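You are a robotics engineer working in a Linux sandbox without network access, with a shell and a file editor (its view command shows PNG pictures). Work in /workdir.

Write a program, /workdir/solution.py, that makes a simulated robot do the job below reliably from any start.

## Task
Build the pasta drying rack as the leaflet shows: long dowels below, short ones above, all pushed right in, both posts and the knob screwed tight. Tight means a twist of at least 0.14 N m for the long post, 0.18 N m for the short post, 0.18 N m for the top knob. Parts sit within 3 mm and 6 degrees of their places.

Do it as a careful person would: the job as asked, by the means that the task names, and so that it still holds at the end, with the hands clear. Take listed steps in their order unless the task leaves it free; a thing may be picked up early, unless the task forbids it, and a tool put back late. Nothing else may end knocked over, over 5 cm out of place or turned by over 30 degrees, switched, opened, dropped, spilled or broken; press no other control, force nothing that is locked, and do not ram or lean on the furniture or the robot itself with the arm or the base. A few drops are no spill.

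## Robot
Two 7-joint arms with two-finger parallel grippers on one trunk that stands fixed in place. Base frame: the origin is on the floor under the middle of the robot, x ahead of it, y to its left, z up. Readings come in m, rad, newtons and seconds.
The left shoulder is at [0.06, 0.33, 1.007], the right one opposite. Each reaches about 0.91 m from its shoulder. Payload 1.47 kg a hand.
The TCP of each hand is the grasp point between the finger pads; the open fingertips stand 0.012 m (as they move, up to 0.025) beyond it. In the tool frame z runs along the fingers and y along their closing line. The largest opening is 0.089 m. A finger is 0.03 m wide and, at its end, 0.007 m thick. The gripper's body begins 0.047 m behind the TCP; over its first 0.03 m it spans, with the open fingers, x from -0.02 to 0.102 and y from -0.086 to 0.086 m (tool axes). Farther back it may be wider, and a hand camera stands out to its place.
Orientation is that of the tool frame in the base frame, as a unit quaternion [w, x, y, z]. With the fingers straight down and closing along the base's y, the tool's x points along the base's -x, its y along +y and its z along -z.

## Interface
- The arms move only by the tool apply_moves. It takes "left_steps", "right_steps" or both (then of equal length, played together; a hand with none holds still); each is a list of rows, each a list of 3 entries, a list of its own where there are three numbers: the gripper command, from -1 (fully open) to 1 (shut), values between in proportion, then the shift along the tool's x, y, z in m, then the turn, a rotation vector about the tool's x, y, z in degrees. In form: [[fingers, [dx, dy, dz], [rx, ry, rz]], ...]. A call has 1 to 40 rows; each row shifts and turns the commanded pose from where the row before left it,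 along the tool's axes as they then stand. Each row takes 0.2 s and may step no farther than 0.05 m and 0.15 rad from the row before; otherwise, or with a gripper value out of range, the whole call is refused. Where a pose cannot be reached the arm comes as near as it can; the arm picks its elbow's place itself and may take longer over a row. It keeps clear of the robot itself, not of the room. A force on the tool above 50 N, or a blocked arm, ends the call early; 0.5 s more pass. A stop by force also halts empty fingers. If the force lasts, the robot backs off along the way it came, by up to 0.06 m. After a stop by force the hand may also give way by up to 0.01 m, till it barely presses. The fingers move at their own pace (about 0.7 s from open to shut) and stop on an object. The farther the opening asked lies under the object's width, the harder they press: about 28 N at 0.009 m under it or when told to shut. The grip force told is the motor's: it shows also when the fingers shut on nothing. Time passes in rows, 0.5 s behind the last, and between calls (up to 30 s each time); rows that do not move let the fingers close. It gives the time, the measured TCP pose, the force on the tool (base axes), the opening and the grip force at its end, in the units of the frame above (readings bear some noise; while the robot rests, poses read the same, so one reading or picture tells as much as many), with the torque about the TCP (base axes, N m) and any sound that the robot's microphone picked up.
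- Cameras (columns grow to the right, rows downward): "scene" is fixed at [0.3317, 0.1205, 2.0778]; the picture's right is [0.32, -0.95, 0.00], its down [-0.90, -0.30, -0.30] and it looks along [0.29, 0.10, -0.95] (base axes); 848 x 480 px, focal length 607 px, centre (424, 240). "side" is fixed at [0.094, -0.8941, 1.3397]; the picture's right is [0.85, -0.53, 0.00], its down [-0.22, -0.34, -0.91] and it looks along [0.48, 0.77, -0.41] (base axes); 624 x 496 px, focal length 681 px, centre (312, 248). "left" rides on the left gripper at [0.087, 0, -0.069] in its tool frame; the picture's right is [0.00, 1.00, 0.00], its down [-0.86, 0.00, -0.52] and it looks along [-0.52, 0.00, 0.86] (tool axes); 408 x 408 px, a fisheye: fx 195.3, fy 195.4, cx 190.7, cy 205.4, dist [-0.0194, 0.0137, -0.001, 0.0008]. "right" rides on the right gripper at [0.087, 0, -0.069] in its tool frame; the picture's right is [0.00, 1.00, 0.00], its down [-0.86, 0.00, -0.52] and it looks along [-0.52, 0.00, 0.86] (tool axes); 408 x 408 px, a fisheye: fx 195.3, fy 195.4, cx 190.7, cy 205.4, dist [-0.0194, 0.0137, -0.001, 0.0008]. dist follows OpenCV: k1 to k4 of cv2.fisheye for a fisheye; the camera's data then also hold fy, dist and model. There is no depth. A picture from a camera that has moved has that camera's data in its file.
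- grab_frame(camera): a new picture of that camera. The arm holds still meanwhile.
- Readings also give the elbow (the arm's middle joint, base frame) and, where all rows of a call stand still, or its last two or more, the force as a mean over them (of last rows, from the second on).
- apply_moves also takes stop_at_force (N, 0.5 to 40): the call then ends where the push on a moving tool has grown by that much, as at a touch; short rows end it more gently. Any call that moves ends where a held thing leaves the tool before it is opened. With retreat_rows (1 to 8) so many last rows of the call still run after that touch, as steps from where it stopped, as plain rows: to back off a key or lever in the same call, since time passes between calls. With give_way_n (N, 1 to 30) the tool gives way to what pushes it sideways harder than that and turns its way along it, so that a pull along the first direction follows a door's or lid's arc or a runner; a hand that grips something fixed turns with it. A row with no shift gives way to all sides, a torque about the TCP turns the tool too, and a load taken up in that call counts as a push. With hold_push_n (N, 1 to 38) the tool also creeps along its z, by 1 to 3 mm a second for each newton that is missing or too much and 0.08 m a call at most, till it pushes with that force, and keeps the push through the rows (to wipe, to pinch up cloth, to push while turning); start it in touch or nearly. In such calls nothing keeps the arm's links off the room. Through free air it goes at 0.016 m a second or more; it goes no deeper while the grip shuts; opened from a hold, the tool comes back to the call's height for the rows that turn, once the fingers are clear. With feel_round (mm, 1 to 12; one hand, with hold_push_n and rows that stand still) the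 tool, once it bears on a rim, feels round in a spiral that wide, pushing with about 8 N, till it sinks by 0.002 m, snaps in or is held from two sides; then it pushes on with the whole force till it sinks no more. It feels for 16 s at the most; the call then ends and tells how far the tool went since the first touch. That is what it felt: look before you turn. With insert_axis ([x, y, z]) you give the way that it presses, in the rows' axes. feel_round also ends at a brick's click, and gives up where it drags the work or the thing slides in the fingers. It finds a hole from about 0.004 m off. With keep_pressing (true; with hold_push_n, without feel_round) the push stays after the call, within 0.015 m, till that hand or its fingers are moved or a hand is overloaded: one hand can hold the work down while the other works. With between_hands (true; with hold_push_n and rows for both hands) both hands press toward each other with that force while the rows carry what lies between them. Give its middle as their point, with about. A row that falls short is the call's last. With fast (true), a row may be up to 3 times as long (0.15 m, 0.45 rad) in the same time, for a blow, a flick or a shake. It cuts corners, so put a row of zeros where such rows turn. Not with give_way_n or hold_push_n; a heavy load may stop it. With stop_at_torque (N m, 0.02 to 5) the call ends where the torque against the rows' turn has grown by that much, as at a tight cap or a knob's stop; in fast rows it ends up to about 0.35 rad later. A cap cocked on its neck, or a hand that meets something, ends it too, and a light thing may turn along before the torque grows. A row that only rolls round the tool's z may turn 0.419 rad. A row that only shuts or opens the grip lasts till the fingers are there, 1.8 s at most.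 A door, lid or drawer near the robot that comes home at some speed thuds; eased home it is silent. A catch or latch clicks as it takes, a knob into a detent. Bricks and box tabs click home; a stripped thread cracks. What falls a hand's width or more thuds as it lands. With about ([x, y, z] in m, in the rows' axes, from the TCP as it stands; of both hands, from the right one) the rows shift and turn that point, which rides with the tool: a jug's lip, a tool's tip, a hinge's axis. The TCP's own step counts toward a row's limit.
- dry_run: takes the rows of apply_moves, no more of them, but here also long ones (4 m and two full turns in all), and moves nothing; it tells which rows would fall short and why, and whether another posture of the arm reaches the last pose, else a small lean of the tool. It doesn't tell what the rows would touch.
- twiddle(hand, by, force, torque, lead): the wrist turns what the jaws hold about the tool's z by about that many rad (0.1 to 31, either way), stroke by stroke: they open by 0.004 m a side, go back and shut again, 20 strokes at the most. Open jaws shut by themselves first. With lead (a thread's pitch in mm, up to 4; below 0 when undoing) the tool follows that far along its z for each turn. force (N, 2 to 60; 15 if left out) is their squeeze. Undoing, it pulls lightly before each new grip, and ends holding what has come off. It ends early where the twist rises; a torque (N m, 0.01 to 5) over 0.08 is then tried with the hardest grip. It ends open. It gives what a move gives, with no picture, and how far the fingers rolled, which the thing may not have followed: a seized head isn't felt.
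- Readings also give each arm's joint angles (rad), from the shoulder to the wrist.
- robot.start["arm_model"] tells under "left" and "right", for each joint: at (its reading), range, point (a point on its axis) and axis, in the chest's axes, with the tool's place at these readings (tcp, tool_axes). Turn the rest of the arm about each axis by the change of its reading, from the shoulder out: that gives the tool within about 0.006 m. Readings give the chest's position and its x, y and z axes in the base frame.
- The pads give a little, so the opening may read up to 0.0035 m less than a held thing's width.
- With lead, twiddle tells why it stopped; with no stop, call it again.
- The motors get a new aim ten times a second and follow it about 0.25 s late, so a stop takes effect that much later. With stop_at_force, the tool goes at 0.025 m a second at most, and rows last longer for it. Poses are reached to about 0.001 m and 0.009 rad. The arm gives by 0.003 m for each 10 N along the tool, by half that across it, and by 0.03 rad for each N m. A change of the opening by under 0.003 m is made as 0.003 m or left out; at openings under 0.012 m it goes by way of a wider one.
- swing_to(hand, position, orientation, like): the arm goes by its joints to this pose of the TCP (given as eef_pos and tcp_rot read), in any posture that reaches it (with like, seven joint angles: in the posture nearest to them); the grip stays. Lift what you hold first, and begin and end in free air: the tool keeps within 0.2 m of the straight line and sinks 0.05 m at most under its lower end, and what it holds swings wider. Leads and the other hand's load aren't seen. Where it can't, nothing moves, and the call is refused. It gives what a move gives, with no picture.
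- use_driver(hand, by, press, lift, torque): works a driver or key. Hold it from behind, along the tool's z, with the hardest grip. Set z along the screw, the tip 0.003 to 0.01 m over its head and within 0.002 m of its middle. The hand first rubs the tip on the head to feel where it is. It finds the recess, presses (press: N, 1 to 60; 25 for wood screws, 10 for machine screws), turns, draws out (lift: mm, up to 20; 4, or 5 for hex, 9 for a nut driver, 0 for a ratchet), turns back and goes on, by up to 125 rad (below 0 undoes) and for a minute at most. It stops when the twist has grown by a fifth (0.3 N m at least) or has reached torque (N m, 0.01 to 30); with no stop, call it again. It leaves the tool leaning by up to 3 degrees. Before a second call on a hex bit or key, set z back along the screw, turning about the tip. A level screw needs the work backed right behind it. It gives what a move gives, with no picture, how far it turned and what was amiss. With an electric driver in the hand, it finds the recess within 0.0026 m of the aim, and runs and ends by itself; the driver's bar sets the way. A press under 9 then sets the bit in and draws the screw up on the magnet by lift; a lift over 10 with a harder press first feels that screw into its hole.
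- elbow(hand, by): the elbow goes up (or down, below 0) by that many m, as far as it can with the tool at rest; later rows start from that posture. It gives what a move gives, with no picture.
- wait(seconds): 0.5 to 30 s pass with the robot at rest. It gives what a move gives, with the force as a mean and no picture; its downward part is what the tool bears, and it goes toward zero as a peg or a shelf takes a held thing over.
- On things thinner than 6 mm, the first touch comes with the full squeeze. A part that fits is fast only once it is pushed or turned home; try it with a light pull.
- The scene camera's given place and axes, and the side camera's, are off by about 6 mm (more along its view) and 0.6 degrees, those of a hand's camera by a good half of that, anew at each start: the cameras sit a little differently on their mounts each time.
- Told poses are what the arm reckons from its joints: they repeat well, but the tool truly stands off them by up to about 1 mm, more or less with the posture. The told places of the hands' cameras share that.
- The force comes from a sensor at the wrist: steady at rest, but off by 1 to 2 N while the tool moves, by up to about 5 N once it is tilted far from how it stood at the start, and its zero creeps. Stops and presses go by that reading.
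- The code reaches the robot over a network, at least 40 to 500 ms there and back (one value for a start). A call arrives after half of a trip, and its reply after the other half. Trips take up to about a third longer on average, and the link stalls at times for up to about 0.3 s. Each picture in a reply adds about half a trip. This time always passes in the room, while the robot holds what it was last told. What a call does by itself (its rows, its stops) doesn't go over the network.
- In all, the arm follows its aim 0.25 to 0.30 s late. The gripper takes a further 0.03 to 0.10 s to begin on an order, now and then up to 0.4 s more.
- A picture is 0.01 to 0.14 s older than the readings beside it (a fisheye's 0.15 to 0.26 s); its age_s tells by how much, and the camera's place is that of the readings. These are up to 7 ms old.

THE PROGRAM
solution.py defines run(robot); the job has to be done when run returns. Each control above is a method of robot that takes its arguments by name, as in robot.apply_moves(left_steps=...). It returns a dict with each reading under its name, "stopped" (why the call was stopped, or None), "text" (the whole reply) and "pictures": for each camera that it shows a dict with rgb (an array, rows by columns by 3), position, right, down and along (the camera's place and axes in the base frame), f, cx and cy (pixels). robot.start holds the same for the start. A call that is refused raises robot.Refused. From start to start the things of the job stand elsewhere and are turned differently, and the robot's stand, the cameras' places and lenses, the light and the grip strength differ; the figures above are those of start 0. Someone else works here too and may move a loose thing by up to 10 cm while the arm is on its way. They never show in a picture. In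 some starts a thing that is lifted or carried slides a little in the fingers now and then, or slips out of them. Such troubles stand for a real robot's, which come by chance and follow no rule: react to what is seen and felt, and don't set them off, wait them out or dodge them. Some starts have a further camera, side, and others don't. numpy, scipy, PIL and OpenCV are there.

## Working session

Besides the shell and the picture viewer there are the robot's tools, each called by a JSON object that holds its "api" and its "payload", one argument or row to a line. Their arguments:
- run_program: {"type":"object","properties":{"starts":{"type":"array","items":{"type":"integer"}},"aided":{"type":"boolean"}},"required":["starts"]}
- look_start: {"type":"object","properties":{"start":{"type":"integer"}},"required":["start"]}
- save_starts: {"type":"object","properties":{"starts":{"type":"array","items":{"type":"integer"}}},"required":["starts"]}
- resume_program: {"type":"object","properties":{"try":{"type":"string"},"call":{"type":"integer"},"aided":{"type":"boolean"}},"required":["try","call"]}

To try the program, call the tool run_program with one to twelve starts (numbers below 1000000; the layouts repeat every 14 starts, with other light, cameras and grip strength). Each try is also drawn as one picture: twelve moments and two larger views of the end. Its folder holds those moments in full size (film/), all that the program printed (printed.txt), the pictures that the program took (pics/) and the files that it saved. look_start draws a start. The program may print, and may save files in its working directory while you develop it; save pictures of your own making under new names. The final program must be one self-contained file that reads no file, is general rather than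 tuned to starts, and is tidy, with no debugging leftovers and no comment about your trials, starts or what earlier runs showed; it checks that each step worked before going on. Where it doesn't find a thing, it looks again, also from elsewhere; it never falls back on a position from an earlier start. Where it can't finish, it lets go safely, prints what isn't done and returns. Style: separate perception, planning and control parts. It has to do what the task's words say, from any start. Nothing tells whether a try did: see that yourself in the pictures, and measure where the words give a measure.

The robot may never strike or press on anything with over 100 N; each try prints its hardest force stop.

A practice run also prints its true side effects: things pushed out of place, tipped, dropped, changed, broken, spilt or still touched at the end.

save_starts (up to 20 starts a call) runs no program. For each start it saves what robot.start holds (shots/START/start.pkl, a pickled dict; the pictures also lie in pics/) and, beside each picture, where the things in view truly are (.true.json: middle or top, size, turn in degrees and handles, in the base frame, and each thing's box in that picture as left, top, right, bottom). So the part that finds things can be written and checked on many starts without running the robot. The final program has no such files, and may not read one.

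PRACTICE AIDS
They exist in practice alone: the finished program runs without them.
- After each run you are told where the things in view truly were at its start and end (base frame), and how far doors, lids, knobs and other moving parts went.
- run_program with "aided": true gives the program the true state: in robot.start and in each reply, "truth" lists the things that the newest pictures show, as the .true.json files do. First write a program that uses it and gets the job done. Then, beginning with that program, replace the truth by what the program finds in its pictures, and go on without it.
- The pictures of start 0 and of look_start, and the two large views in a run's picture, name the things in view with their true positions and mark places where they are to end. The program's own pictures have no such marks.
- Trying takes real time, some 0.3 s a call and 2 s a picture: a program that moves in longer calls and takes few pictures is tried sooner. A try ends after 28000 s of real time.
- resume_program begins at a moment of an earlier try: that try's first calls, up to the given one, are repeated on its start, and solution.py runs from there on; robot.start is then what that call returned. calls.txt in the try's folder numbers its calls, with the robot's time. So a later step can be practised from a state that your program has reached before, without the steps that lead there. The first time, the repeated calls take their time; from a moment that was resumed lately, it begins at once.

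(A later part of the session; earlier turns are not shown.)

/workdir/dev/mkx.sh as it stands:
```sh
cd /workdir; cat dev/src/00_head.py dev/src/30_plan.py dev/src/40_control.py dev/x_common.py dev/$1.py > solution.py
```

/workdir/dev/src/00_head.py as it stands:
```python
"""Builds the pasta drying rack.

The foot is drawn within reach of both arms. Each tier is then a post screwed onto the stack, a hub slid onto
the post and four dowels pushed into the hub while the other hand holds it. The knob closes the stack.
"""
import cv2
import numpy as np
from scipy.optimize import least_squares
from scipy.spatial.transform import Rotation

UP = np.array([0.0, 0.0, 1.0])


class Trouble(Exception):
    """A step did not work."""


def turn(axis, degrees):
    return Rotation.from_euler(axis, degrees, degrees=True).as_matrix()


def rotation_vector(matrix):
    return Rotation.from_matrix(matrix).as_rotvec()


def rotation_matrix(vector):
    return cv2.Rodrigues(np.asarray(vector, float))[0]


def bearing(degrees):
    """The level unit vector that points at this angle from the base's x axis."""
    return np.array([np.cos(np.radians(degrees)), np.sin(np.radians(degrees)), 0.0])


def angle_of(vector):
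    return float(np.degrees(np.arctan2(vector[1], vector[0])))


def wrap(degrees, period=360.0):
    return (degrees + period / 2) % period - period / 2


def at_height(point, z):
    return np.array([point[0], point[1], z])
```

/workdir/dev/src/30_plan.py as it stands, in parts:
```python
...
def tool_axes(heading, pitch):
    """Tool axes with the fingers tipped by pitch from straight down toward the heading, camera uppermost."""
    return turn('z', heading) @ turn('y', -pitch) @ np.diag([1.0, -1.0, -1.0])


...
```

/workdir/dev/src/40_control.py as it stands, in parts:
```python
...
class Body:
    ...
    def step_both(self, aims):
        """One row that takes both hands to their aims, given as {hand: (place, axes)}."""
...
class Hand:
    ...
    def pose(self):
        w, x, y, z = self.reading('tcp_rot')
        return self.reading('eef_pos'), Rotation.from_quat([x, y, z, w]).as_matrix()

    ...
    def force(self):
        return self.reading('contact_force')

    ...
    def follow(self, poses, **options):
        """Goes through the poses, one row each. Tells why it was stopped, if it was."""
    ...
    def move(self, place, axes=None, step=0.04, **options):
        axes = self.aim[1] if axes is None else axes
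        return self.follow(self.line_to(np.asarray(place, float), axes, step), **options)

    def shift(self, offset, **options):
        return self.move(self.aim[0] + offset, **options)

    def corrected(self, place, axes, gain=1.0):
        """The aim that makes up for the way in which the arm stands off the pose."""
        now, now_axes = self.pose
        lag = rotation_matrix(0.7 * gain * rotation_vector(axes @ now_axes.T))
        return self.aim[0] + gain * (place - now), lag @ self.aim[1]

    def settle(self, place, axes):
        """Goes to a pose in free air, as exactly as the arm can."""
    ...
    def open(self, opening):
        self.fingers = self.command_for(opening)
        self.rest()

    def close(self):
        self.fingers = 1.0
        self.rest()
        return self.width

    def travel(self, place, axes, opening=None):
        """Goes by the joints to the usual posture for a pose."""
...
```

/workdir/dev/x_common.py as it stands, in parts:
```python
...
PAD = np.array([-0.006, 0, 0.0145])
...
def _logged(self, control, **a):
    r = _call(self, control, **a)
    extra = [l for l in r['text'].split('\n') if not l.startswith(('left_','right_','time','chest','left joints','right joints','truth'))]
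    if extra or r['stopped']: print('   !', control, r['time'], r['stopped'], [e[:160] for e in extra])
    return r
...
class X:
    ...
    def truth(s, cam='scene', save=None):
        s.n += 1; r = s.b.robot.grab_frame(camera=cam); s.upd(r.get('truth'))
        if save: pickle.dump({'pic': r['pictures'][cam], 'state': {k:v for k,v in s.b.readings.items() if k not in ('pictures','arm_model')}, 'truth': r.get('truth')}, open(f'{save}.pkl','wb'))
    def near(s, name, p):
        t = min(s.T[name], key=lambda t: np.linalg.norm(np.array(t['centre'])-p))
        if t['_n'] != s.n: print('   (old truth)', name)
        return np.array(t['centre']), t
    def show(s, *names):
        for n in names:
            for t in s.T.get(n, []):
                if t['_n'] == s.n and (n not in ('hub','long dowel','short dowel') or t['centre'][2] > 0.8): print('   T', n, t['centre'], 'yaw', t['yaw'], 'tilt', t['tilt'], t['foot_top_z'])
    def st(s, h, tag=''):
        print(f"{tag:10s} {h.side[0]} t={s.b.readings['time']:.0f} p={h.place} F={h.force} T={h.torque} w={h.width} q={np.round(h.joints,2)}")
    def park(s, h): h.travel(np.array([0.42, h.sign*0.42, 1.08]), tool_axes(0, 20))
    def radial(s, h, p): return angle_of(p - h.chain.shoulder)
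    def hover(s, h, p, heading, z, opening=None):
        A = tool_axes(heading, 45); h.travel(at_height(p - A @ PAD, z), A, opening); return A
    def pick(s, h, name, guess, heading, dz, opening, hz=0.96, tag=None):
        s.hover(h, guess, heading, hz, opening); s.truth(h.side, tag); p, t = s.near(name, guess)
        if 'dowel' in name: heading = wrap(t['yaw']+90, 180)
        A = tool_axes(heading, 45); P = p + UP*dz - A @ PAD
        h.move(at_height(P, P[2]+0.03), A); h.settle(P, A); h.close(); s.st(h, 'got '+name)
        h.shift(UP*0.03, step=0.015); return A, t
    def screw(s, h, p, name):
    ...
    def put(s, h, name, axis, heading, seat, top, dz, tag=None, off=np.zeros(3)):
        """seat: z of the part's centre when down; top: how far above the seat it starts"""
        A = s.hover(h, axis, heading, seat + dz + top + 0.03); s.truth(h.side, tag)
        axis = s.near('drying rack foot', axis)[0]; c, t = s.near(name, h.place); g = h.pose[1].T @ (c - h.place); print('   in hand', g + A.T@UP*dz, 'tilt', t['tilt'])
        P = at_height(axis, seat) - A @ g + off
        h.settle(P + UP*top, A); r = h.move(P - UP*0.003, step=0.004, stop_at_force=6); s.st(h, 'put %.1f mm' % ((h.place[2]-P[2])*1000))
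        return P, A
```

{"api": "resume_program", "payload": {
  "try": "016_start0",
  "call": 13,
  "aided": true
}}

```text
start 0: the program ran to its end; ended at 72 s after 53 calls; force stops 0; side effects: none; picture: runs/017_start0/film.png
truly, at the start (base frame, m): drying rack foot middle [0.687, 0.19, 0.757], turned 170.0 degrees; hub middle [0.599, 0.401, 0.758], turned -92.0 degrees; long dowel middle [0.661, 0.464, 0.761], turned -92.0 degrees; long dowel middle [0.663, 0.504, 0.761], turned -92.0 degrees; long dowel middle [0.664, 0.544, 0.761], turned -92.0 degrees; long dowel middle [0.666, 0.584, 0.761], turned -92.0 degrees; hub middle [0.644, -0.01, 0.758], turned -84.0 degrees; short dowel middle [0.71, -0.069, 0.761], turned -84.0 degrees; short dowel middle [0.714, -0.108, 0.761], turned -84.0 degrees; short dowel middle [0.718, -0.148, 0.761], turned -84.0 degrees; short dowel middle [0.722, -0.188, 0.761], turned -84.0 degrees; long post middle [0.784, 0.4, 0.816], turned -92.0 degrees; short post middle [0.829, 0.003, 0.795], turned -84.0 degrees; top knob middle [0.739, -0.005, 0.763], turned -84.0 degrees; blue rack tray middle [0.687, 0.488, 0.749], turned -92.0 degrees
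truly, at the end (base frame, m): drying rack foot middle [0.552, 0.206, 0.757], turned 170.0 degrees; hub middle [0.599, 0.401, 0.758], turned -92.0 degrees; long dowel middle [0.661, 0.464, 0.761], turned -92.0 degrees; long dowel middle [0.663, 0.504, 0.761], turned -92.0 degrees; long dowel middle [0.664, 0.544, 0.761], turned -92.0 degrees; long dowel middle [0.666, 0.584, 0.761], turned -92.0 degrees; hub middle [0.644, -0.01, 0.758], turned -84.0 degrees; short dowel middle [0.71, -0.069, 0.761], turned -84.0 degrees; short dowel middle [0.714, -0.108, 0.761], turned -84.0 degrees; short dowel middle [0.718, -0.148, 0.761], turned -84.0 degrees; short dowel middle [0.722, -0.188, 0.761], turned -84.0 degrees; long post middle [0.784, 0.4, 0.816], turned -92.0 degrees; short post middle [0.829, 0.003, 0.795], turned -84.0 degrees; top knob middle [0.739, -0.005, 0.763], turned -84.0 degrees; blue rack tray middle [0.687, 0.488, 0.749], turned -92.0 degrees; grey rack tray middle [0.738, -0.091, 0.749], turned -84.0 degrees
ool changed by as much as was asked; the commanded pose now lies on the row's line, as far along as the tool got ["stopped in row 6 (left hand): the force on the tool changed by as much as was asked; the commanded pose now lies on the row's line, as far along as the tool got"]
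touch      l t=36 p=[0.5994 0.1924 0.7898] F=[-0.7  0.6  1.2] T=[ 0.01  0.06 -0.06] w=0.0248 q=[ 0.28  0.53  0.03  2.44  0.19 -0.61 -0.07]
stud       l t=40 p=[0.599  0.1929 0.7914] F=[-0.4  1.1  0.6] T=[-0.04  0.04 -0.13] w=0.0077 q=[ 0.28  0.52  0.03  2.44  0.19 -0.61 -0.07]
dragged    l t=42 p=[0.5786 0.1982 0.7915] F=[-0.1  0.9 -0.2] T=[-0.03  0.11 -0.11] w=0.0077 q=[ 0.28  0.49  0.04  2.51  0.18 -0.65 -0.06]
   T drying rack foot [0.59, 0.196, 0.757] yaw 170.0 tilt 0 [0.74, 0.774]
25 0.002 [0.59  0.196 0.757]
   ! apply_moves 51.4 stopped in row 5 (left hand): the force on the tool changed by as much as was asked; the commanded pose now lies on the row's line, as far along as the tool got ["stopped in row 5 (left hand): the force on the tool changed by as much as was asked; the commanded pose now lies on the row's line, as far along as the tool got"]
touch      l t=51 p=[0.5881 0.1955 0.7905] F=[-0.2  0.4  0.9] T=[-0.01  0.05 -0.02] w=0.0248 q=[ 0.28  0.38 -0.06  2.32 -0.23  0.01  0.29]
stud       l t=55 p=[0.5881 0.1965 0.7932] F=[-0.4  0.1  0.1] T=[-0.02 -0.01 -0.06] w=0.0077 q=[ 0.28  0.37 -0.06  2.33 -0.23  0.    0.28]
dragged    l t=56 p=[0.5681 0.201  0.7922] F=[1.3 0.6 0.3] T=[-0.04 -0.02 -0.05] w=0.0077 q=[ 0.31  0.33 -0.09  2.4  -0.24 -0.03  0.3 ]
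   T drying rack foot [0.571, 0.201, 0.757] yaw 170.0 tilt 0 [0.74, 0.774]
25 0.008 [0.571 0.201 0.757]
   ! apply_moves 64.4 stopped in row 5 (left hand): the force on the tool changed by as much as was asked; the commanded pose now lies on the row's line, as far along as the tool got ["stopped in row 5 (left hand): the force on the tool changed by as much as was asked; the commanded pose now lies on the row's line, as far along as the tool got"]
touch      l t=64 p=[0.5628 0.2019 0.7906] F=[-0.2  0.3  0.3] T=[-0.01  0.01 -0.01] w=0.022 q=[ 0.3   0.32 -0.09  2.42 -0.27 -0.03  0.32]
stud       l t=68 p=[0.5635 0.2025 0.7931] F=[-0.3  0.7  0.4] T=[-0.08 -0.02 -0.04] w=0.0077 q=[ 0.3   0.32 -0.08  2.41 -0.27 -0.02  0.32]
dragged    l t=69 p=[0.5435 0.2071 0.7924] F=[1.  0.  0.2] T=[-0.05  0.03 -0.03] w=0.0077 q=[ 0.34  0.27 -0.13  2.49 -0.29 -0.05  0.33]
   T drying rack foot [0.552, 0.206, 0.757] yaw 170.0 tilt 0 [0.74, 0.774]
```

```bash
cd /workdir; grep -v '   !' runs/017_start0/printed.txt | cut -c1-130
```

```text
45 0.004 [0.687 0.19  0.757]
touch      l t=26 p=[0.6834 0.1904 0.7825] F=[-0.3  0.8  1. ] T=[-0.02  0.06 -0.1 ] w=0.022 q=[ 0.3   0.68 -0.06  2.13  0.06 -0.45
stud       l t=28 p=[0.6827 0.1903 0.7847] F=[-0.4  0.7  0.6] T=[ 0.    0.05 -0.08] w=0.0 q=[ 0.3   0.67 -0.06  2.13  0.06 -0.44  
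dragged    l t=29 p=[0.6631 0.1951 0.7848] F=[-0.4  0.7  0.7] T=[ 0.    0.06 -0.08] w=0.0 q=[ 0.3   0.64 -0.06  2.21  0.06 -0.48  
   T drying rack foot [0.609, 0.191, 0.757] yaw 170.0 tilt 0 [0.74, 0.774]
45 0.01 [0.609 0.191 0.757]
touch      l t=36 p=[0.5994 0.1924 0.7898] F=[-0.7  0.6  1.2] T=[ 0.01  0.06 -0.06] w=0.0248 q=[ 0.28  0.53  0.03  2.44  0.19 -0.6
stud       l t=40 p=[0.599  0.1929 0.7914] F=[-0.4  1.1  0.6] T=[-0.04  0.04 -0.13] w=0.0077 q=[ 0.28  0.52  0.03  2.44  0.19 -0.6
dragged    l t=42 p=[0.5786 0.1982 0.7915] F=[-0.1  0.9 -0.2] T=[-0.03  0.11 -0.11] w=0.0077 q=[ 0.28  0.49  0.04  2.51  0.18 -0.6
   T drying rack foot [0.59, 0.196, 0.757] yaw 170.0 tilt 0 [0.74, 0.774]
25 0.002 [0.59  0.196 0.757]
touch      l t=51 p=[0.5881 0.1955 0.7905] F=[-0.2  0.4  0.9] T=[-0.01  0.05 -0.02] w=0.0248 q=[ 0.28  0.38 -0.06  2.32 -0.23  0.0
stud       l t=55 p=[0.5881 0.1965 0.7932] F=[-0.4  0.1  0.1] T=[-0.02 -0.01 -0.06] w=0.0077 q=[ 0.28  0.37 -0.06  2.33 -0.23  0. 
dragged    l t=56 p=[0.5681 0.201  0.7922] F=[1.3 0.6 0.3] T=[-0.04 -0.02 -0.05] w=0.0077 q=[ 0.31  0.33 -0.09  2.4  -0.24 -0.03  
   T drying rack foot [0.571, 0.201, 0.757] yaw 170.0 tilt 0 [0.74, 0.774]
25 0.008 [0.571 0.201 0.757]
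touch      l t=64 p=[0.5628 0.2019 0.7906] F=[-0.2  0.3  0.3] T=[-0.01  0.01 -0.01] w=0.022 q=[ 0.3   0.32 -0.09  2.42 -0.27 -0.03
stud       l t=68 p=[0.5635 0.2025 0.7931] F=[-0.3  0.7  0.4] T=[-0.08 -0.02 -0.04] w=0.0077 q=[ 0.3   0.32 -0.08  2.41 -0.27 -0.0
dragged    l t=69 p=[0.5435 0.2071 0.7924] F=[1.  0.  0.2] T=[-0.05  0.03 -0.03] w=0.0077 q=[ 0.34  0.27 -0.13  2.49 -0.29 -0.05  
   T drying rack foot [0.552, 0.206, 0.757] yaw 170.0 tilt 0 [0.74, 0.774]
```

```bash
cd /workdir
cat >> dev/x_common.py <<'E'
    def dowel(s, ins, hol, name, zc, length, off=(0,0), crank=90, tag='d', feel=False):
        sg = ins.sign; d = 90*sg
        s.truth('scene'); axis = [np.array(t['centre']) for t in s.T['hub'] if abs(t['centre'][2]-zc) < 0.01][0] if any(abs(t['centre'][2]-zc) < 0.01 for t in s.T['hub']) else None
        g = min((np.array(t['centre']) for t in s.T[name] if t['centre'][2] < 0.8), key=lambda p: sg*p[1])
        A, t = s.pick(ins, name, g, 0, 0, 0.028, zc+0.05, tag+'a'); ins.move(at_height(ins.aim[0], zc+0.06))
        AH = s.hover(hol, axis, 45*sg, zc+0.08, 0.08); s.truth(hol.side, tag+'b'); axis, t = s.near('hub', axis); d += wrap(t['yaw'], 90)
        AH = tool_axes(d - 45*sg, 45); PH = axis - AH @ PAD
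        hol.move(PH + UP*0.02, AH); hol.settle(PH, AH); hol.close(); s.st(hol, 'holder'); s.truth(hol.side, tag+'c')
        A = tool_axes(d+180, 45); u = bearing(d)
        ins.travel(axis + u*(0.029+length/2+0.04) - A @ PAD + UP*0.05, A); ins.move(ins.aim[0] - UP*0.05 - u*0.025); s.truth(ins.side, tag+'d')
        axis, t = s.near('hub', axis); d = 90*sg + wrap(t['yaw'], 90); u = bearing(d); A = tool_axes(d+180, 45)
        c, t = s.near(name, ins.place); g = ins.pose[1].T @ (c - ins.place); print('   in hand', g, t['yaw'], t['tilt'], 'dir', d)
        P0 = axis + u*(0.029+length/2) - A @ g + bearing(d+90)*off[0] + UP*off[1]
        ins.settle(P0 + u*0.005, A); s.truth(ins.side, tag+'e'); ins.move(P0 - u*0.006, step=0.003, stop_at_force=4); s.st(ins, 'in %.1f' % ((P0-ins.place)@u*1000))
        if (P0-ins.place)@u < 0.003:
            r = ins.follow([ins.aim]*2, hold_push_n=8, feel_round=5, insert_axis=(A.T @ -u).tolist()); ins.aim = ins.pose; s.st(ins, 'felt %.1f' % ((P0-ins.place)@u*1000)); print('   moved', ins.place-P0)
            P0 = ins.place + u*((P0-ins.place)@u)
        PH, AH = hol.pose
        for k in range(16):
            depth = (P0-ins.place)@u + (hol.place-PH)@u
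            aims = {ins: ins.corrected(P0 - u*((P0-ins.place)@u + 0.003), A), hol: hol.corrected(PH, AH)}
            s.b.step_both(aims); depth = (P0-ins.place)@u + (hol.place-PH)@u
            print('      push %.1f F %.1f' % (depth*1000, ins.force@u), end='')
            if depth > 0.0215: break
        print(); s.truth(ins.side, tag+'f'); s.show(name, 'hub')
        s.b.step_both({ins: ins.pose, hol: hol.pose}); s.st(ins, 'relaxed'); s.st(hol, 'relaxed')
        hol.open(0.08); hol.shift(UP*0.06); s.truth(hol.side, tag+'g'); s.show(name, 'hub'); s.park(hol)
        axis = s.near('hub', axis)[0]
        if crank:
            P, A = ins.pose; ins.aim = (P, A) if 0 else ins.aim
            for k in range(3):
                arc = [turn('z', sg*crank*(k*6+i)/18) for i in range(1, 7)]
                ins.follow([(axis + M @ (P-axis), M @ A) for M in arc]); s.st(ins, 'crank'); print('      err', ins.place-ins.aim[0])
        ins.open(0.028); ins.shift(UP*0.06); s.truth(ins.side, tag+'h'); s.show(name, 'hub', 'drying rack foot')
E
cat > dev/e14.py <<'E'
def run(robot):
    x = X(robot); L, R = x.L, x.R
    for k, off in enumerate([(0, 0.0015), (0.002, 0), (0, -0.003), (0, 0)]):
        print('DOWEL', k, off); x.dowel(L, R, 'long dowel', 0.880, 0.155, off, 90 if k < 3 else 0, f'd{k}')
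    x.park(L)
E
sh dev/mkx.sh e14
```

```text
(no output)
```

{"api": "resume_program", "payload": {
  "try": "016_start0",
  "call": 114,
  "aided": true
}}

```text
start 0: the program crashed; ended at 372 s after 175 calls; force stops 0; side effects: pr long2 on the floor; picture: runs/018_start0/film.png
truly, at the start (base frame, m): drying rack foot middle [0.687, 0.19, 0.757], turned 170.0 degrees; hub middle [0.599, 0.401, 0.758], turned -92.0 degrees; long dowel middle [0.661, 0.464, 0.761], turned -92.0 degrees; long dowel middle [0.663, 0.504, 0.761], turned -92.0 degrees; long dowel middle [0.664, 0.544, 0.761], turned -92.0 degrees; long dowel middle [0.666, 0.584, 0.761], turned -92.0 degrees; hub middle [0.644, -0.01, 0.758], turned -84.0 degrees; short dowel middle [0.71, -0.069, 0.761], turned -84.0 degrees; short dowel middle [0.714, -0.108, 0.761], turned -84.0 degrees; short dowel middle [0.718, -0.148, 0.761], turned -84.0 degrees; short dowel middle [0.722, -0.188, 0.761], turned -84.0 degrees; long post middle [0.784, 0.4, 0.816], turned -92.0 degrees; short post middle [0.829, 0.003, 0.795], turned -84.0 degrees; top knob middle [0.739, -0.005, 0.763], turned -84.0 degrees; blue rack tray middle [0.687, 0.488, 0.749], turned -92.0 degrees
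truly, at the end (base frame, m): drying rack foot middle [0.587, 0.181, 0.757], turned 179.0 degrees; hub middle [0.587, 0.181, 0.881], turned 169.0 degrees; long dowel middle [0.674, 0.166, 0.879], turned 81.0 degrees; long dowel middle [0.571, 0.095, 0.878], turned -11.0 degrees; long dowel middle [0.394, 0.187, 0.005], turned -94.0 degrees; long dowel middle [0.665, 0.585, 0.761], turned -92.0 degrees; hub middle [0.644, -0.01, 0.758], turned -84.0 degrees; short dowel middle [0.71, -0.069, 0.761], turned -84.0 degrees; short dowel middle [0.714, -0.108, 0.761], turned -84.0 degrees; short dowel middle [0.718, -0.148, 0.761], turned -84.0 degrees; short dowel middle [0.722, -0.188, 0.761], turned -84.0 degrees; long post middle [0.587, 0.181, 0.834], turned -119.0 degrees; short post middle [0.829, 0.003, 0.795], turned -84.0 degrees; top knob middle [0.739, -0.005, 0.763], turned -84.0 degrees; clear dome middle [0.712, 0.158, 0.352], turned -90.0 degrees; peat cone middle [0.712, 0.09, 0.364], turned -90.0 degrees
0.0032]
crank      l t=353 p=[0.5107 0.2266 0.8861] F=[-0.5  1.4 -0.8] T=[ 0.06  0.23 -0.13] w=0.0095 q=[-0.15 -0.1   0.39  2.56  1.85  0.31 -2.1 ]
      err [-0.0028 -0.0048 -0.0021]
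crank      l t=356 p=[0.4983 0.1787 0.8862] F=[-0.7  1.2  0.3] T=[-0.05  0.06 -0.14] w=0.0095 q=[-1.   -0.78  1.6   2.55  2.05  0.26 -1.16]
      err [-0.0037 -0.0049 -0.002 ]
   ! apply_moves 357.2 None ['heard: thud']
   T long dowel [0.674, 0.166, 0.879] yaw 81.0 tilt 91 [0.872, 0.885]
   T long dowel [0.571, 0.095, 0.878] yaw -11.0 tilt 92 [0.87, 0.886]
   T hub [0.587, 0.181, 0.881] yaw 169.0 tilt 2 [0.866, 0.895]
   T drying rack foot [0.587, 0.181, 0.757] yaw 179.0 tilt 0 [0.74, 0.774]
DOWEL 3 (0, 0)
   ! apply_moves 368.8 None ['left hand out of reach, approached as far as the arm can: row 18 (row 18: joint 2, 7 at its end (1 is at the shoulder); short by 0.008 m and 0.0 rad)']
   ! apply_moves 370.5 None ['left hand out of reach, approached as far as the arm can: row 1 (row 1: joint 2, 7 at its end (1 is at the shoulder); short by 0.029 m and 0.0 rad)']
   ! apply_moves 371.3 None ['left hand out of reach, approached as far as the arm can: row 1 (row 1: joint 2, 7 at its end (1 is at the shoulder); short by 0.037 m and 0.0 rad)']
   ! apply_moves 372.2 None ['left hand out of reach, approached as far as the arm can: row 1 (row 1: joint 2, 7 at its end (1 is at the shoulder); short by 0.037 m and 0.0 rad)']
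Traceback (most recent call last):
  File "solution.py", line 368, in run
    print('DOWEL', k, off); x.dowel(L, R, 'long dowel', 0.880, 0.155, off, 90 if k < 3 else 0, f'd{k}')
                            ~~~~~~~^^^^^^^^^^^^^^^^^^^^^^^^^^^^^^^^^^^^^^^^^^^^^^^^^^^^^^^^^^^^^^^^^^^^
  File "solution.py", line 335, in dowel
    A, t = s.pick(ins, name, g, 0, 0, 0.028, zc+0.05, tag+'a'); ins.move(at_height(ins.aim[0], zc+0.06))
           ~~~~~~^^^^^^^^^^^^^^^^^^^^^^^^^^^^^^^^^^^^^^^^^^^^^
  File "solution.py", line 305, in pick
    h.move(at_height(P, P[2]+0.03), A); h.settle(P, A); h.close(); s.st(h, 'got '+name)
                                        ~~~~~~~~^^^^^^
  File "solution.py", line 233, in settle
    raise Trouble(f'the {self.side} arm does not get to {np.round(place, 3)}')
<run_path>.Trouble: the left arm does not get to [0.388 0.187 0.019]
```

```bash
cd /workdir; sed 's/      push/ |/g' runs/018_start0/printed.txt | cut -c1-230 | sed 's/T=\[[^]]*\]//; s/the force on the tool changed.*//' | head -80
```

```text
DOWEL 0 (0, 0.0015)
got long dowel l t=165 p=[0.6548 0.464  0.7754] F=[-0.2  1.4  0.7]  w=0.0101 q=[-0.84  0.75  0.61  2.22  0.05 -0.44 -0.61]
holder     r t=179 p=[0.5947 0.1905 0.8943] F=[1.3 0.9 1.1]  w=0.056 q=[ 0.68  0.67  0.08  1.69 -0.21 -0.    0.14]
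   in hand [-0.0065 -0.0001  0.0151] -180.0 90 dir 90.0
in 3.1     l t=187 p=[0.5995 0.3044 0.8965] F=[ 0.7  2.8 -1.1]  w=0.0101 q=[-0.35  0.44  0.14  1.79  0.75  1.23 -2.16]
 | 8.4 F 1.9 | 8.4 F 4.9 | 8.7 F 7.7 | 8.9 F 10.3 | 11.4 F 10.9 | 14.2 F 12.1 | 17.0 F 11.9 | 19.4 F 12.9 | 19.7 F 15.3 | 19.7 F 18.2 | 19.7 F 20.9 | 19.6 F 23.8 | 19.7 F 26.5 | 21.2 F 28.5 | 25.0 F 28.5
   T long dowel [0.599, 0.281, 0.881] yaw -179.0 tilt 90 [0.876, 0.887]
   T hub [0.6, 0.193, 0.881] yaw -89.0 tilt 0 [0.867, 0.894]
relaxed    l t=202 p=[0.5993 0.2819 0.8963] F=[ 0.4  1.6 -0.3]  w=0.0101 q=[-0.33  0.43  0.16  1.82  0.77  1.2  -2.15]
relaxed    r t=202 p=[0.5959 0.1893 0.8946] F=[0.4 0.7 1.2]  w=0.056 q=[ 0.69  0.67  0.07  1.69 -0.21  0.    0.14]
   T long dowel [0.599, 0.281, 0.881] yaw -180.0 tilt 89 [0.875, 0.887]
   T hub [0.599, 0.193, 0.88] yaw -90.0 tilt 0 [0.867, 0.894]
crank      l t=212 p=[0.5542 0.2713 0.8963] F=[0.4 0.5 0. ]  w=0.0101 q=[-0.29  0.08  0.19  2.32  1.16  0.76 -2.04]
      err [0.0001 0.0008 0.0001]
crank      l t=214 p=[0.5214 0.2388 0.8965] F=[0.1 0.8 0.4]  w=0.0101 q=[-0.12 -0.1   0.37  2.53  1.82  0.23 -2.01]
      err [0.     0.0011 0.0003]
crank      l t=217 p=[0.5091 0.1939 0.8961] F=[-0.8  0.5  0. ]  w=0.0101 q=[-1.04 -0.72  1.61  2.52  1.88  0.19 -1.01]
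      err [-0.0003  0.001  -0.0001]
   T long dowel [0.511, 0.195, 0.88] yaw -90.0 tilt 90 [0.875, 0.885]
   T hub [0.599, 0.194, 0.88] yaw -2.0 tilt 0 [0.867, 0.893]
   T drying rack foot [0.599, 0.194, 0.757] yaw 165.0 tilt 0 [0.74, 0.774]
DOWEL 1 (0.002, 0)
got long dowel l t=232 p=[0.6572 0.5038 0.7755] F=[-0.5  1.   0.5]  w=0.0101 q=[-0.36  0.61  0.1   1.89  2.14  0.2  -2.42]
holder     r t=246 p=[0.5945 0.1902 0.8941] F=[1.4 0.6 1.3]  w=0.056 q=[ 0.75  0.67  0.    1.69 -0.22 -0.    0.22]
   in hand [-0.0067  0.0005  0.0139] 178.0 90 dir 88.0
in 5.7     l t=255 p=[0.6014 0.2999 0.8946] F=[1.1 0.6 0.2]  w=0.0101 q=[-0.35  0.47  0.14  1.75  0.74  1.26 -2.17]
 | 6.5 F 2.9 | 6.6 F 5.2 | 6.7 F 7.7 | 7.1 F 11.5 | 7.0 F 13.7 | 6.8 F 16.3 | 7.1 F 19.6 | 10.0 F 20.4 | 14.3 F 19.8 | 16.9 F 20.1 | 18.8 F 20.9 | 19.0 F 23.4 | 19.5 F 26.4 | 24.3 F 25.6
   T long dowel [0.511, 0.193, 0.881] yaw -89.0 tilt 90 [0.875, 0.886]
   T long dowel [0.6, 0.281, 0.88] yaw 179.0 tilt 90 [0.875, 0.885]
   T hub [0.599, 0.193, 0.88] yaw -1.0 tilt 0 [0.867, 0.893]
relaxed    l t=268 p=[0.6002 0.2813 0.8949] F=[0.4 1.9 0.1]  w=0.0101 q=[-0.33  0.45  0.16  1.79  0.75  1.22 -2.16]
relaxed    r t=268 p=[0.5947 0.1901 0.894 ] F=[1.6 0.2 1.1]  w=0.056 q=[ 0.76  0.67 -0.01  1.69 -0.22  0.    0.22]
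   T long dowel [0.511, 0.193, 0.88] yaw -89.0 tilt 90 [0.875, 0.886]
   T long dowel [0.6, 0.281, 0.88] yaw 179.0 tilt 90 [0.875, 0.885]
   T hub [0.599, 0.193, 0.88] yaw -1.0 tilt 0 [0.867, 0.893]
crank      l t=278 p=[0.5559 0.27   0.8945] F=[0.1 1.2 0.3]  w=0.0101 q=[-0.29  0.09  0.19  2.31  1.15  0.78 -2.06]
      err [-0.0002 -0.0002 -0.0002]
crank      l t=280 p=[0.5226 0.2384 0.8941] F=[0.1 0.8 0.3]  w=0.0101 q=[-0.13 -0.1   0.35  2.53  1.81  0.26 -2.03]
      err [-0.0006  0.     -0.0006]
crank      l t=283 p=[0.5104 0.1946 0.8943] F=[0.  1.5 0.7]  w=0.0101 q=[-1.05 -0.72  1.6   2.52  1.94  0.22 -1.1 ]
      err [-0.0003  0.0002 -0.0004]
   T long dowel [0.598, 0.105, 0.88] yaw 0.0 tilt 90 [0.875, 0.885]
   T long dowel [0.511, 0.196, 0.879] yaw -92.0 tilt 91 [0.873, 0.885]
   T hub [0.599, 0.193, 0.88] yaw 88.0 tilt 0 [0.867, 0.893]
   T drying rack foot [0.599, 0.194, 0.757] yaw 165.0 tilt 0 [0.74, 0.774]
DOWEL 2 (0, -0.003)
got long dowel l t=294 p=[0.6583 0.5444 0.7755] F=[-0.3  1.1  1.1]  w=0.0101 q=[-0.53  0.65  0.22  1.84  1.97  0.18 -2.34]
holder     r t=309 p=[0.5943 0.1894 0.8949] F=[0.9 0.9 1. ]  w=0.056 q=[ 0.75  0.66  0.    1.7  -0.2  -0.    0.2 ]
   in hand [-0.0062  0.0002  0.0146] 178.0 90 dir 88.0
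   ! apply_moves 316.2 stopped in row 4 (left hand): 
in 1.8     l t=316 p=[0.6028 0.3046 0.8915] F=[0.7 1.4 0.4]  w=0.0101 q=[-0.36  0.48  0.15  1.75  0.72  1.25 -2.18]
   ! apply_moves 333.4 None ['the left tool went since the first touch: [-0.0052, -0.0025, -0.0013]']
felt 5.0   l t=333 p=[0.5975 0.3015 0.8905] F=[1.1 8.8 3.3]  w=0.0101 q=[-0.35  0.48  0.15  1.75  0.7   1.26 -2.13]
   moved [-0.0056 -0.0049 -0.0012]
 | 5.1 F 10.2 | 5.1 F 13.4 | 5.1 F 16.1 | 5.2 F 19.2 | 5.2 F 22.0 | 5.5 F 25.4 | 5.7 F 27.7 | 21.7 F 17.8
   T long dowel [0.6, 0.104, 0.88] yaw 1.0 tilt 90 [0.875, 0.885]
   T long dowel [0.511, 0.192, 0.88] yaw -90.0 tilt 90 [0.874, 0.885]
   T long dowel [0.597, 0.298, 0.876] yaw 178.0 tilt 87 [0.866, 0.886]
   T hub [0.599, 0.192, 0.88] yaw 90.0 tilt 0 [0.867, 0.893]
relaxed    l t=341 p=[0.5961 0.2854 0.8904] F=[1.1 6.7 3.4]  w=0.0095 q=[-0.36  0.47  0.18  1.78  0.74  1.25 -2.19]
relaxed    r t=341 p=[0.5947 0.1873 0.8945] F=[-0.1 -1.7  2.3]  w=0.056 q=[ 0.75  0.66 -0.01  1.7  -0.2  -0.01  0.2 ]
   T long dowel [0.598, 0.098, 0.88] yaw 1.0 tilt 92 [0.872, 0.887]
   T long dowel [0.509, 0.186, 0.88] yaw -90.0 tilt 91 [0.874, 0.887]
   T long dowel [0.595, 0.292, 0.874] yaw 177.0 tilt 88 [0.864, 0.883]
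   T hub [0.597, 0.186, 0.882] yaw 89.0 tilt 2 [0.868, 0.897]
crank      l t=351 p=[0.5453 0.2609 0.885 ] F=[ 0.6  0.4 -1.6]  w=0.0095 q=[-0.32  0.11  0.22  2.32  1.15  0.81 -2.11]
      err [-0.0021 -0.0062 -0.0032]
crank      l t=353 p=[0.5107 0.2266 0.8861] F=[-0.5  1.4 -0.8]  w=0.0095 q=[-0.15 -0.1   0.39  2.56  1.85  0.31 -2.1 ]
      err [-0.0028 -0.0048 -0.0021]
crank      l t=356 p=[0.4983 0.1787 0.8862] F=[-0.7  1.2  0.3]  w=0.0095 q=[-1.   -0.78  1.6   2.55  2.05  0.26 -1.16]
      err [-0.0037 -0.0049 -0.002 ]
   ! apply_moves 357.2 None ['heard: thud']
   T long dowel [0.674, 0.166, 0.879] yaw 81.0 tilt 91 [0.872, 0.885]
   T long dowel [0.571, 0.095, 0.878] yaw -11.0 tilt 92 [0.87, 0.886]
   T hub [0.587, 0.181, 0.881] yaw 169.0 tilt 2 [0.866, 0.895]
   T drying rack foot [0.587, 0.181, 0.757] yaw 179.0 tilt 0 [0.74, 0.774]
DOWEL 3 (0, 0)
   ! apply_moves 368.8 None ['left hand out of reach, approached as far as the arm can: row 18 (row 18: joint 2, 7 at its end (1 is at the shoulder); short by 0.008 m and 0.0 rad)']
   ! apply_moves 370.5 None ['left hand out of reach, approached as far as the arm can: row 1 (row 1: joint 2, 7 at its end (1 is at the shoulder); short by 0.029 m and 0.0 rad)']
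   ! apply_moves 371.3 None ['left hand out of reach, approached as far as the arm can: row 1 (row 1: joint 2, 7 at its end (1 is at the shoulder); short by 0.037 m and 0.0 rad)']
```

```bash
cd /workdir
awk '$2>283 && $2<290' runs/018_start0/calls.txt | tr '\n' ';'
python - <<'E'
s=open('/workdir/dev/x_common.py').read()
s=s.replace("""        if (P0-ins.place)@u < 0.003:
            r = ins.follow([ins.aim]*2, hold_push_n=8, feel_round=5, insert_axis=(A.T @ -u).tolist()); ins.aim = ins.pose; s.st(ins, 'felt %.1f' % ((P0-ins.place)@u*1000)); print('   moved', ins.place-P0)
            P0 = ins.place + u*((P0-ins.place)@u)
""","""        if (P0-ins.place)@u < 0.003: raise Trouble('rim')
""")
s=s.replace("""            if depth > 0.0215: break
        print();""","""            if depth > 0.0215 or (depth > 0.018 and ins.force@u > 22) or (feel and ins.force@u > 7): break
        if feel:
            s.b.step_both({ins: ins.pose, hol: hol.pose}); ins.open(0.025); ins.shift(UP*0.035); P1 = axis + u*(0.029+length+0.0283) + UP*0.007
            ins.move(P1 + UP*0.04 + u*0.003); ins.close(); ins.settle(P1 + u*0.003, A); s.truth(ins.side, tag+'p'); ins.move(P1 - u*0.012, step=0.003, stop_at_force=4); print(); s.st(ins, 'end %.1f' % ((P1-ins.place)@u*1000))
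            for k in range(20):
                s.b.step_both({ins: ins.corrected(P1 - u*((P1-ins.place)@u + 0.003), A), hol: hol.corrected(PH, AH)}); depth = (P1-ins.place)@u + (hol.place-PH)@u
                print('      push %.1f F %.1f' % (depth*1000, ins.force@u), end='')
                if ins.force@u > 38: break
            print(); s.st(ins, 'end'); s.st(hol, 'end'); s.truth(ins.side, tag+'q'); s.show(name, 'hub')
            s.b.step_both({ins: ins.pose, hol: hol.pose}); ins.shift(u*0.006); ins.shift(UP*0.04); ins.open(0.028); P = axis + u*(0.0105+length/2) - A @ PAD; ins.move(P+UP*0.03); ins.settle(P, A); ins.close()
        print();""")
s=s.replace("s.truth(ins.side, tag+'f'); s.show(name, 'hub')","s.truth(ins.side, tag+'f')").replace("s.st(ins, 'relaxed'); s.st(hol, 'relaxed')","").replace("s.truth(hol.side, tag+'g'); s.show(name, 'hub');","s.truth(hol.side, tag+'g');")
s=s.replace("""; s.st(ins, 'crank'); print('      err', ins.place-ins.aim[0])""","\n            s.st(ins, 'crank')")
s=s.replace("g = min((np.array(t['centre']) for t in s.T[name] if t['centre'][2] < 0.8)","g = min((np.array(t['centre']) for t in s.T[name] if 0.7 < t['centre'][2] < 0.8)")
s=s.replace("if extra or r['stopped']: print('   !', control, r['time'], r['stopped'], [e[:160] for e in extra])","if extra or r['stopped']: print('   !', control, r['time'], [e[:110] for e in extra] or r['stopped'])")
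s=s.replace("s.show(name, 'hub', 'drying rack foot')\n","print('   dist', [(round(float(np.linalg.norm((np.array(t['centre'])-s.near('hub',axis)[0])[:2])),4), t['yaw'], t['tilt']) for t in s.T[name] if t['centre'][2]>0.8]); s.show('hub')\n")
open('/workdir/dev/x_common.py','w').write(s)
E
cat > dev/e15.py <<'E'
def run(robot):
    x = X(robot); L, R = x.L, x.R
    x.dowel(L, R, 'long dowel', 0.880, 0.155, (0,0), 90, 'd2', feel=True)
    x.dowel(L, R, 'long dowel', 0.880, 0.155, (0,0), 0, 'd3')
    x.park(L); x.truth('scene', 'scene1'); axis = x.near('drying rack foot', np.zeros(3))[0]; print('MARK', x.b.readings['time'])
    post = x.near('short post', axis)[0]
    x.pick(R, 'short post', post, x.radial(R, post), -0.015, 0.06, 0.93, 'sp0'); R.move(at_height(R.aim[0], 0.9)); R.move(at_height(R.aim[0] - 0.08*bearing(x.radial(R, post)), 1.0))
    x.put(R, 'short post', axis, 45, 0.897+0.05, 0.018, -0.015, 'sp1'); x.truth('right', 'sp2'); x.show('short post')
    R.open(0.06); R.shift(UP*0.04 - 0.04*bearing(45)); R.shift(UP*0.05); x.truth('right', 'sp3'); x.show('short post', 'drying rack foot'); x.park(R)
    c = x.near('short post', axis)[0]
    x.screw(L, c + UP*0.012, 'short post'); L.shift(UP*0.03); x.park(L)
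E
sh dev/mkx.sh e15
```

```text
229 283.8 s apply_moves;230 284.9 s apply_moves;231 285.0 s grab_frame;232 285.2 s grab_frame;233 287.1 s swing_to;234 288.4 s swing_to;
```

{"api": "resume_program", "payload": {
  "try": "018_start0",
  "call": 231,
  "aided": true
}}

```text
start 0: the program ran to its end; ended at 530 s after 210 calls; force stops 0; side effects: none; picture: runs/019_start0/film.png
truly, at the start (base frame, m): drying rack foot middle [0.687, 0.19, 0.757], turned 170.0 degrees; hub middle [0.599, 0.401, 0.758], turned -92.0 degrees; long dowel middle [0.661, 0.464, 0.761], turned -92.0 degrees; long dowel middle [0.663, 0.504, 0.761], turned -92.0 degrees; long dowel middle [0.664, 0.544, 0.761], turned -92.0 degrees; long dowel middle [0.666, 0.584, 0.761], turned -92.0 degrees; hub middle [0.644, -0.01, 0.758], turned -84.0 degrees; short dowel middle [0.71, -0.069, 0.761], turned -84.0 degrees; short dowel middle [0.714, -0.108, 0.761], turned -84.0 degrees; short dowel middle [0.718, -0.148, 0.761], turned -84.0 degrees; short dowel middle [0.722, -0.188, 0.761], turned -84.0 degrees; long post middle [0.784, 0.4, 0.816], turned -92.0 degrees; short post middle [0.829, 0.003, 0.795], turned -84.0 degrees; top knob middle [0.739, -0.005, 0.763], turned -84.0 degrees; blue rack tray middle [0.687, 0.488, 0.749], turned -92.0 degrees
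truly, at the end (base frame, m): drying rack foot middle [0.601, 0.19, 0.757], turned 163.0 degrees; hub middle [0.601, 0.19, 0.88], turned 180.0 degrees; long dowel middle [0.689, 0.192, 0.879], turned 92.0 degrees; long dowel middle [0.601, 0.102, 0.879], turned 0.0 degrees; long dowel middle [0.513, 0.192, 0.878], turned -92.0 degrees; long dowel middle [0.6, 0.278, 0.88], turned -180.0 degrees; hub middle [0.644, -0.01, 0.758], turned -84.0 degrees; short dowel middle [0.71, -0.069, 0.761], turned -84.0 degrees; short dowel middle [0.714, -0.108, 0.761], turned -84.0 degrees; short dowel middle [0.718, -0.148, 0.761], turned -84.0 degrees; short dowel middle [0.722, -0.188, 0.761], turned -84.0 degrees; long post middle [0.601, 0.19, 0.834], turned -134.0 degrees; short post middle [0.601, 0.19, 0.943], turned -73.0 degrees; top knob middle [0.739, -0.005, 0.763], turned -84.0 degrees; blue rack tray middle [0.687, 0.488, 0.749], turned -92.0 degrees
0.64  0.69  0.28  1.8   1.77  0.18 -2.22]
holder     r t=395 p=[0.596  0.186  0.8952] F=[0.7 0.5 1.1] T=[-0.13  0.2   0.02] w=0.056 q=[ 0.66  0.66  0.1   1.7  -0.2  -0.    0.11]
   in hand [-0.0059 -0.0002  0.0152] -179.0 90 dir 91.0
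in 6.4     l t=404 p=[0.5978 0.2956 0.895 ] F=[0.3 0.4 0.3] T=[-0.01  0.05  0.  ] w=0.0101 q=[-0.34  0.42  0.14  1.82  0.77  1.2  -2.16]
      push 6.4 F 3.9      push 6.5 F 6.2      push 6.5 F 8.6      push 6.2 F 12.3      push 7.1 F 14.2      push 11.2 F 14.3      push 13.6 F 13.7      push 16.1 F 14.2      push 17.8 F 15.7      push 17.8 F 18.7      push 18.2 F 21.6      push 18.2 F 25.1
   dist [(0.0881, 92.0, 90), (0.088, 1.0, 91), (0.088, -91.0, 92), (0.088, -179.0, 90)]
   T hub [0.6, 0.189, 0.88] yaw -179.0 tilt 0 [0.867, 0.893]
MARK 429.8
got short post r t=443 p=[0.8234 0.0012 0.7946] F=[1.3 0.5 1.7] T=[-0.13  0.32 -0.01] w=0.0276 q=[ 0.39  1.17  0.02  1.09 -0.13  0.1   0.1 ]
   in hand [-0.0062  0.0006  0.0148] tilt 0
put -0.6 mm r t=454 p=[0.5952 0.1851 0.9463] F=[-0.4  0.   4.3] T=[-0.24  0.21  0.03] w=0.0276 q=[ 0.63  0.57  0.14  1.69 -0.21  0.1   0.13]
   T short post [0.6, 0.189, 0.947] yaw -63.0 tilt 0 [0.897, 0.997]
   T short post [0.599, 0.189, 0.947] yaw -63.0 tilt 0 [0.897, 0.997]
   T drying rack foot [0.599, 0.189, 0.757] yaw 164.0 tilt 0 [0.74, 0.774]
at screw   l t=470 p=[0.599  0.1897 0.9593] F=[0.2 0.1 0. ] T=[-0.01  0.02  0.  ] w=0.0497 q=[ 0.14  0.3   0.13  1.68 -0.04  1.16  0.28]
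stroke     l t=481 p=[0.5991 0.1886 0.9573] F=[-5.5  0.7 15. ] T=[0.06 0.23 0.02] w=0.0276 q=[-0.18  0.33  0.51  1.69 -0.17  1.16 -2.7 ]
stroke     l t=495 p=[0.5994 0.1884 0.9564] F=[-5.4  1.4 16.6] T=[0.03 0.17 0.03] w=0.0276 q=[-0.22  0.34  0.56  1.7  -0.19  1.15 -2.68]
stroke     l t=508 p=[0.5991 0.1884 0.9552] F=[-6.4  1.6 17.1] T=[0.09 0.26 0.02] w=0.0276 q=[-0.25  0.34  0.59  1.7  -0.2   1.15 -2.68]
   ! apply_moves 520.7 ['stopped in row 8 (left hand): the torque grew by the amount asked; the commanded pose is now the measured one']
stroke     l t=521 p=[0.5998 0.1888 0.955 ] F=[-0.5  0.9  0.7] T=[ 0.05  0.05 -0.12] w=0.0276 q=[ 0.13  0.3   0.14  1.7  -0.04  1.14  0.56]
   fine [-5.   1.9 14.4] [0.11 0.19 0.25] 0.485
   fine [-5.3  1.8 14.1] [0.03 0.22 0.32] 0.401
   fine [-3.   2.9 12.8] [0.05 0.17 0.41] 0.314
   T short post [0.601, 0.19, 0.943] yaw -73.0 tilt 0 [0.893, 0.993]
   T drying rack foot [0.601, 0.19, 0.757] yaw 163.0 tilt 0 [0.74, 0.774]
   T hub [0.601, 0.19, 0.88] yaw 180.0 tilt 0 [0.867, 0.893]
```

```bash
cd /workdir; cat > dev/pr.sh <<'E'
sed 's/      push/ |/g; s/ T=\[[^]]*\]//; s/(left hand): the force on.*//; s/(right hand): the force on.*//' /workdir/runs/$1*/printed.txt | cut -c1-${2:-250}
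E
sh dev/pr.sh 019 330 | head -36
```

```text
got long dowel l t=295 p=[0.6578 0.5437 0.7762] F=[-0.4  1.4  0.7] w=0.0101 q=[-0.51  0.65  0.21  1.85  1.96  0.19 -2.32]
holder     r t=310 p=[0.5942 0.1892 0.8937] F=[1.1 0.9 1.1] w=0.056 q=[ 0.76  0.66 -0.02  1.7  -0.21 -0.01  0.22]
   in hand [-0.0071 -0.0003  0.0152] 178.0 90 dir 88.0
in 5.5     l t=317 p=[0.6022 0.2997 0.8953] F=[0.8 0.4 0.5] w=0.0101 q=[-0.36  0.47  0.16  1.75  0.73  1.26 -2.17]
 | 6.3 F 3.3 | 6.4 F 5.8 | 6.4 F 9.0
end 9.3    l t=330 p=[0.6063 0.3959 0.8876] F=[0.6 3.5 0.6] w=0.0 q=[-0.48  0.59  0.11  1.57  0.65  1.4  -2.24]
 | 7.9 F 6.2 | 8.1 F 9.4 | 8.6 F 11.5 | 12.8 F 11.9 | 15.7 F 11.9 | 18.4 F 12.0 | 19.9 F 13.6 | 20.0 F 16.9 | 20.0 F 19.6 | 20.0 F 22.5 | 20.2 F 26.4 | 20.3 F 29.1 | 20.4 F 32.1 | 22.0 F 33.0 | 22.3 F 36.1 | 24.8 F 35.9 | 24.9 F 37.8 | 25.0 F 40.9
end        l t=346 p=[0.6053 0.377  0.887 ] F=[ 1.7 40.9  1.2] w=0.0 q=[-0.46  0.56  0.12  1.63  0.67  1.35 -2.23]
end        r t=346 p=[0.597  0.1859 0.8932] F=[  5.2 -34.6  10.2] w=0.056 q=[ 0.77  0.66 -0.03  1.7  -0.21 -0.01  0.22]
   T long dowel [0.596, 0.097, 0.882] yaw 0.0 tilt 91 [0.876, 0.888]
   T long dowel [0.509, 0.187, 0.881] yaw -91.0 tilt 91 [0.875, 0.888]
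   T long dowel [0.601, 0.273, 0.882] yaw 177.0 tilt 91 [0.875, 0.889]
   T hub [0.597, 0.185, 0.883] yaw 88.0 tilt 1 [0.869, 0.897]

crank      l t=367 p=[0.498  0.1909 0.8955] F=[-1.4  2.8  1.2] w=0.0101 q=[-1.13 -0.35  1.55  2.34  3.07 -0.1  -2.56]
   dist [(0.0881, 93.0, 90), (0.088, 1.0, 91), (0.089, -91.0, 92)]
   T hub [0.6, 0.19, 0.88] yaw -179.0 tilt 0 [0.867, 0.893]
got long dowel l t=381 p=[0.6586 0.5833 0.7751] F=[-0.3  1.2  0.8] w=0.0101 q=[-0.64  0.69  0.28  1.8   1.77  0.18 -2.22]
holder     r t=395 p=[0.596  0.186  0.8952] F=[0.7 0.5 1.1] w=0.056 q=[ 0.66  0.66  0.1   1.7  -0.2  -0.    0.11]
   in hand [-0.0059 -0.0002  0.0152] -179.0 90 dir 91.0
in 6.4     l t=404 p=[0.5978 0.2956 0.895 ] F=[0.3 0.4 0.3] w=0.0101 q=[-0.34  0.42  0.14  1.82  0.77  1.2  -2.16]
 | 6.4 F 3.9 | 6.5 F 6.2 | 6.5 F 8.6 | 6.2 F 12.3 | 7.1 F 14.2 | 11.2 F 14.3 | 13.6 F 13.7 | 16.1 F 14.2 | 17.8 F 15.7 | 17.8 F 18.7 | 18.2 F 21.6 | 18.2 F 25.1
   dist [(0.0881, 92.0, 90), (0.088, 1.0, 91), (0.088, -91.0, 92), (0.088, -179.0, 90)]
   T hub [0.6, 0.189, 0.88] yaw -179.0 tilt 0 [0.867, 0.893]
MARK 429.8
got short post r t=443 p=[0.8234 0.0012 0.7946] F=[1.3 0.5 1.7] w=0.0276 q=[ 0.39  1.17  0.02  1.09 -0.13  0.1   0.1 ]
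   in hand [-0.0062  0.0006  0.0148] tilt 0
put -0.6 mm r t=454 p=[0.5952 0.1851 0.9463] F=[-0.4  0.   4.3] w=0.0276 q=[ 0.63  0.57  0.14  1.69 -0.21  0.1   0.13]
   T short post [0.6, 0.189, 0.947] yaw -63.0 tilt 0 [0.897, 0.997]
   T short post [0.599, 0.189, 0.947] yaw -63.0 tilt 0 [0.897, 0.997]
   T drying rack foot [0.599, 0.189, 0.757] yaw 164.0 tilt 0 [0.74, 0.774]
at screw   l t=470 p=[0.599  0.1897 0.9593] F=[0.2 0.1 0. ] w=0.0497 q=[ 0.14  0.3   0.13  1.68 -0.04  1.16  0.28]
stroke     l t=481 p=[0.5991 0.1886 0.9573] F=[-5.5  0.7 15. ] w=0.0276 q=[-0.18  0.33  0.51  1.69 -0.17  1.16 -2.7 ]
stroke     l t=495 p=[0.5994 0.1884 0.9564] F=[-5.4  1.4 16.6] w=0.0276 q=[-0.22  0.34  0.56  1.7  -0.19  1.15 -2.68]
stroke     l t=508 p=[0.5991 0.1884 0.9552] F=[-6.4  1.6 17.1] w=0.0276 q=[-0.25  0.34  0.59  1.7  -0.2   1.15 -2.68]
   ! apply_moves 520.7 ['stopped in row 8 (left hand): the torque grew by the amount asked; the commanded pose is now the measured one']
```

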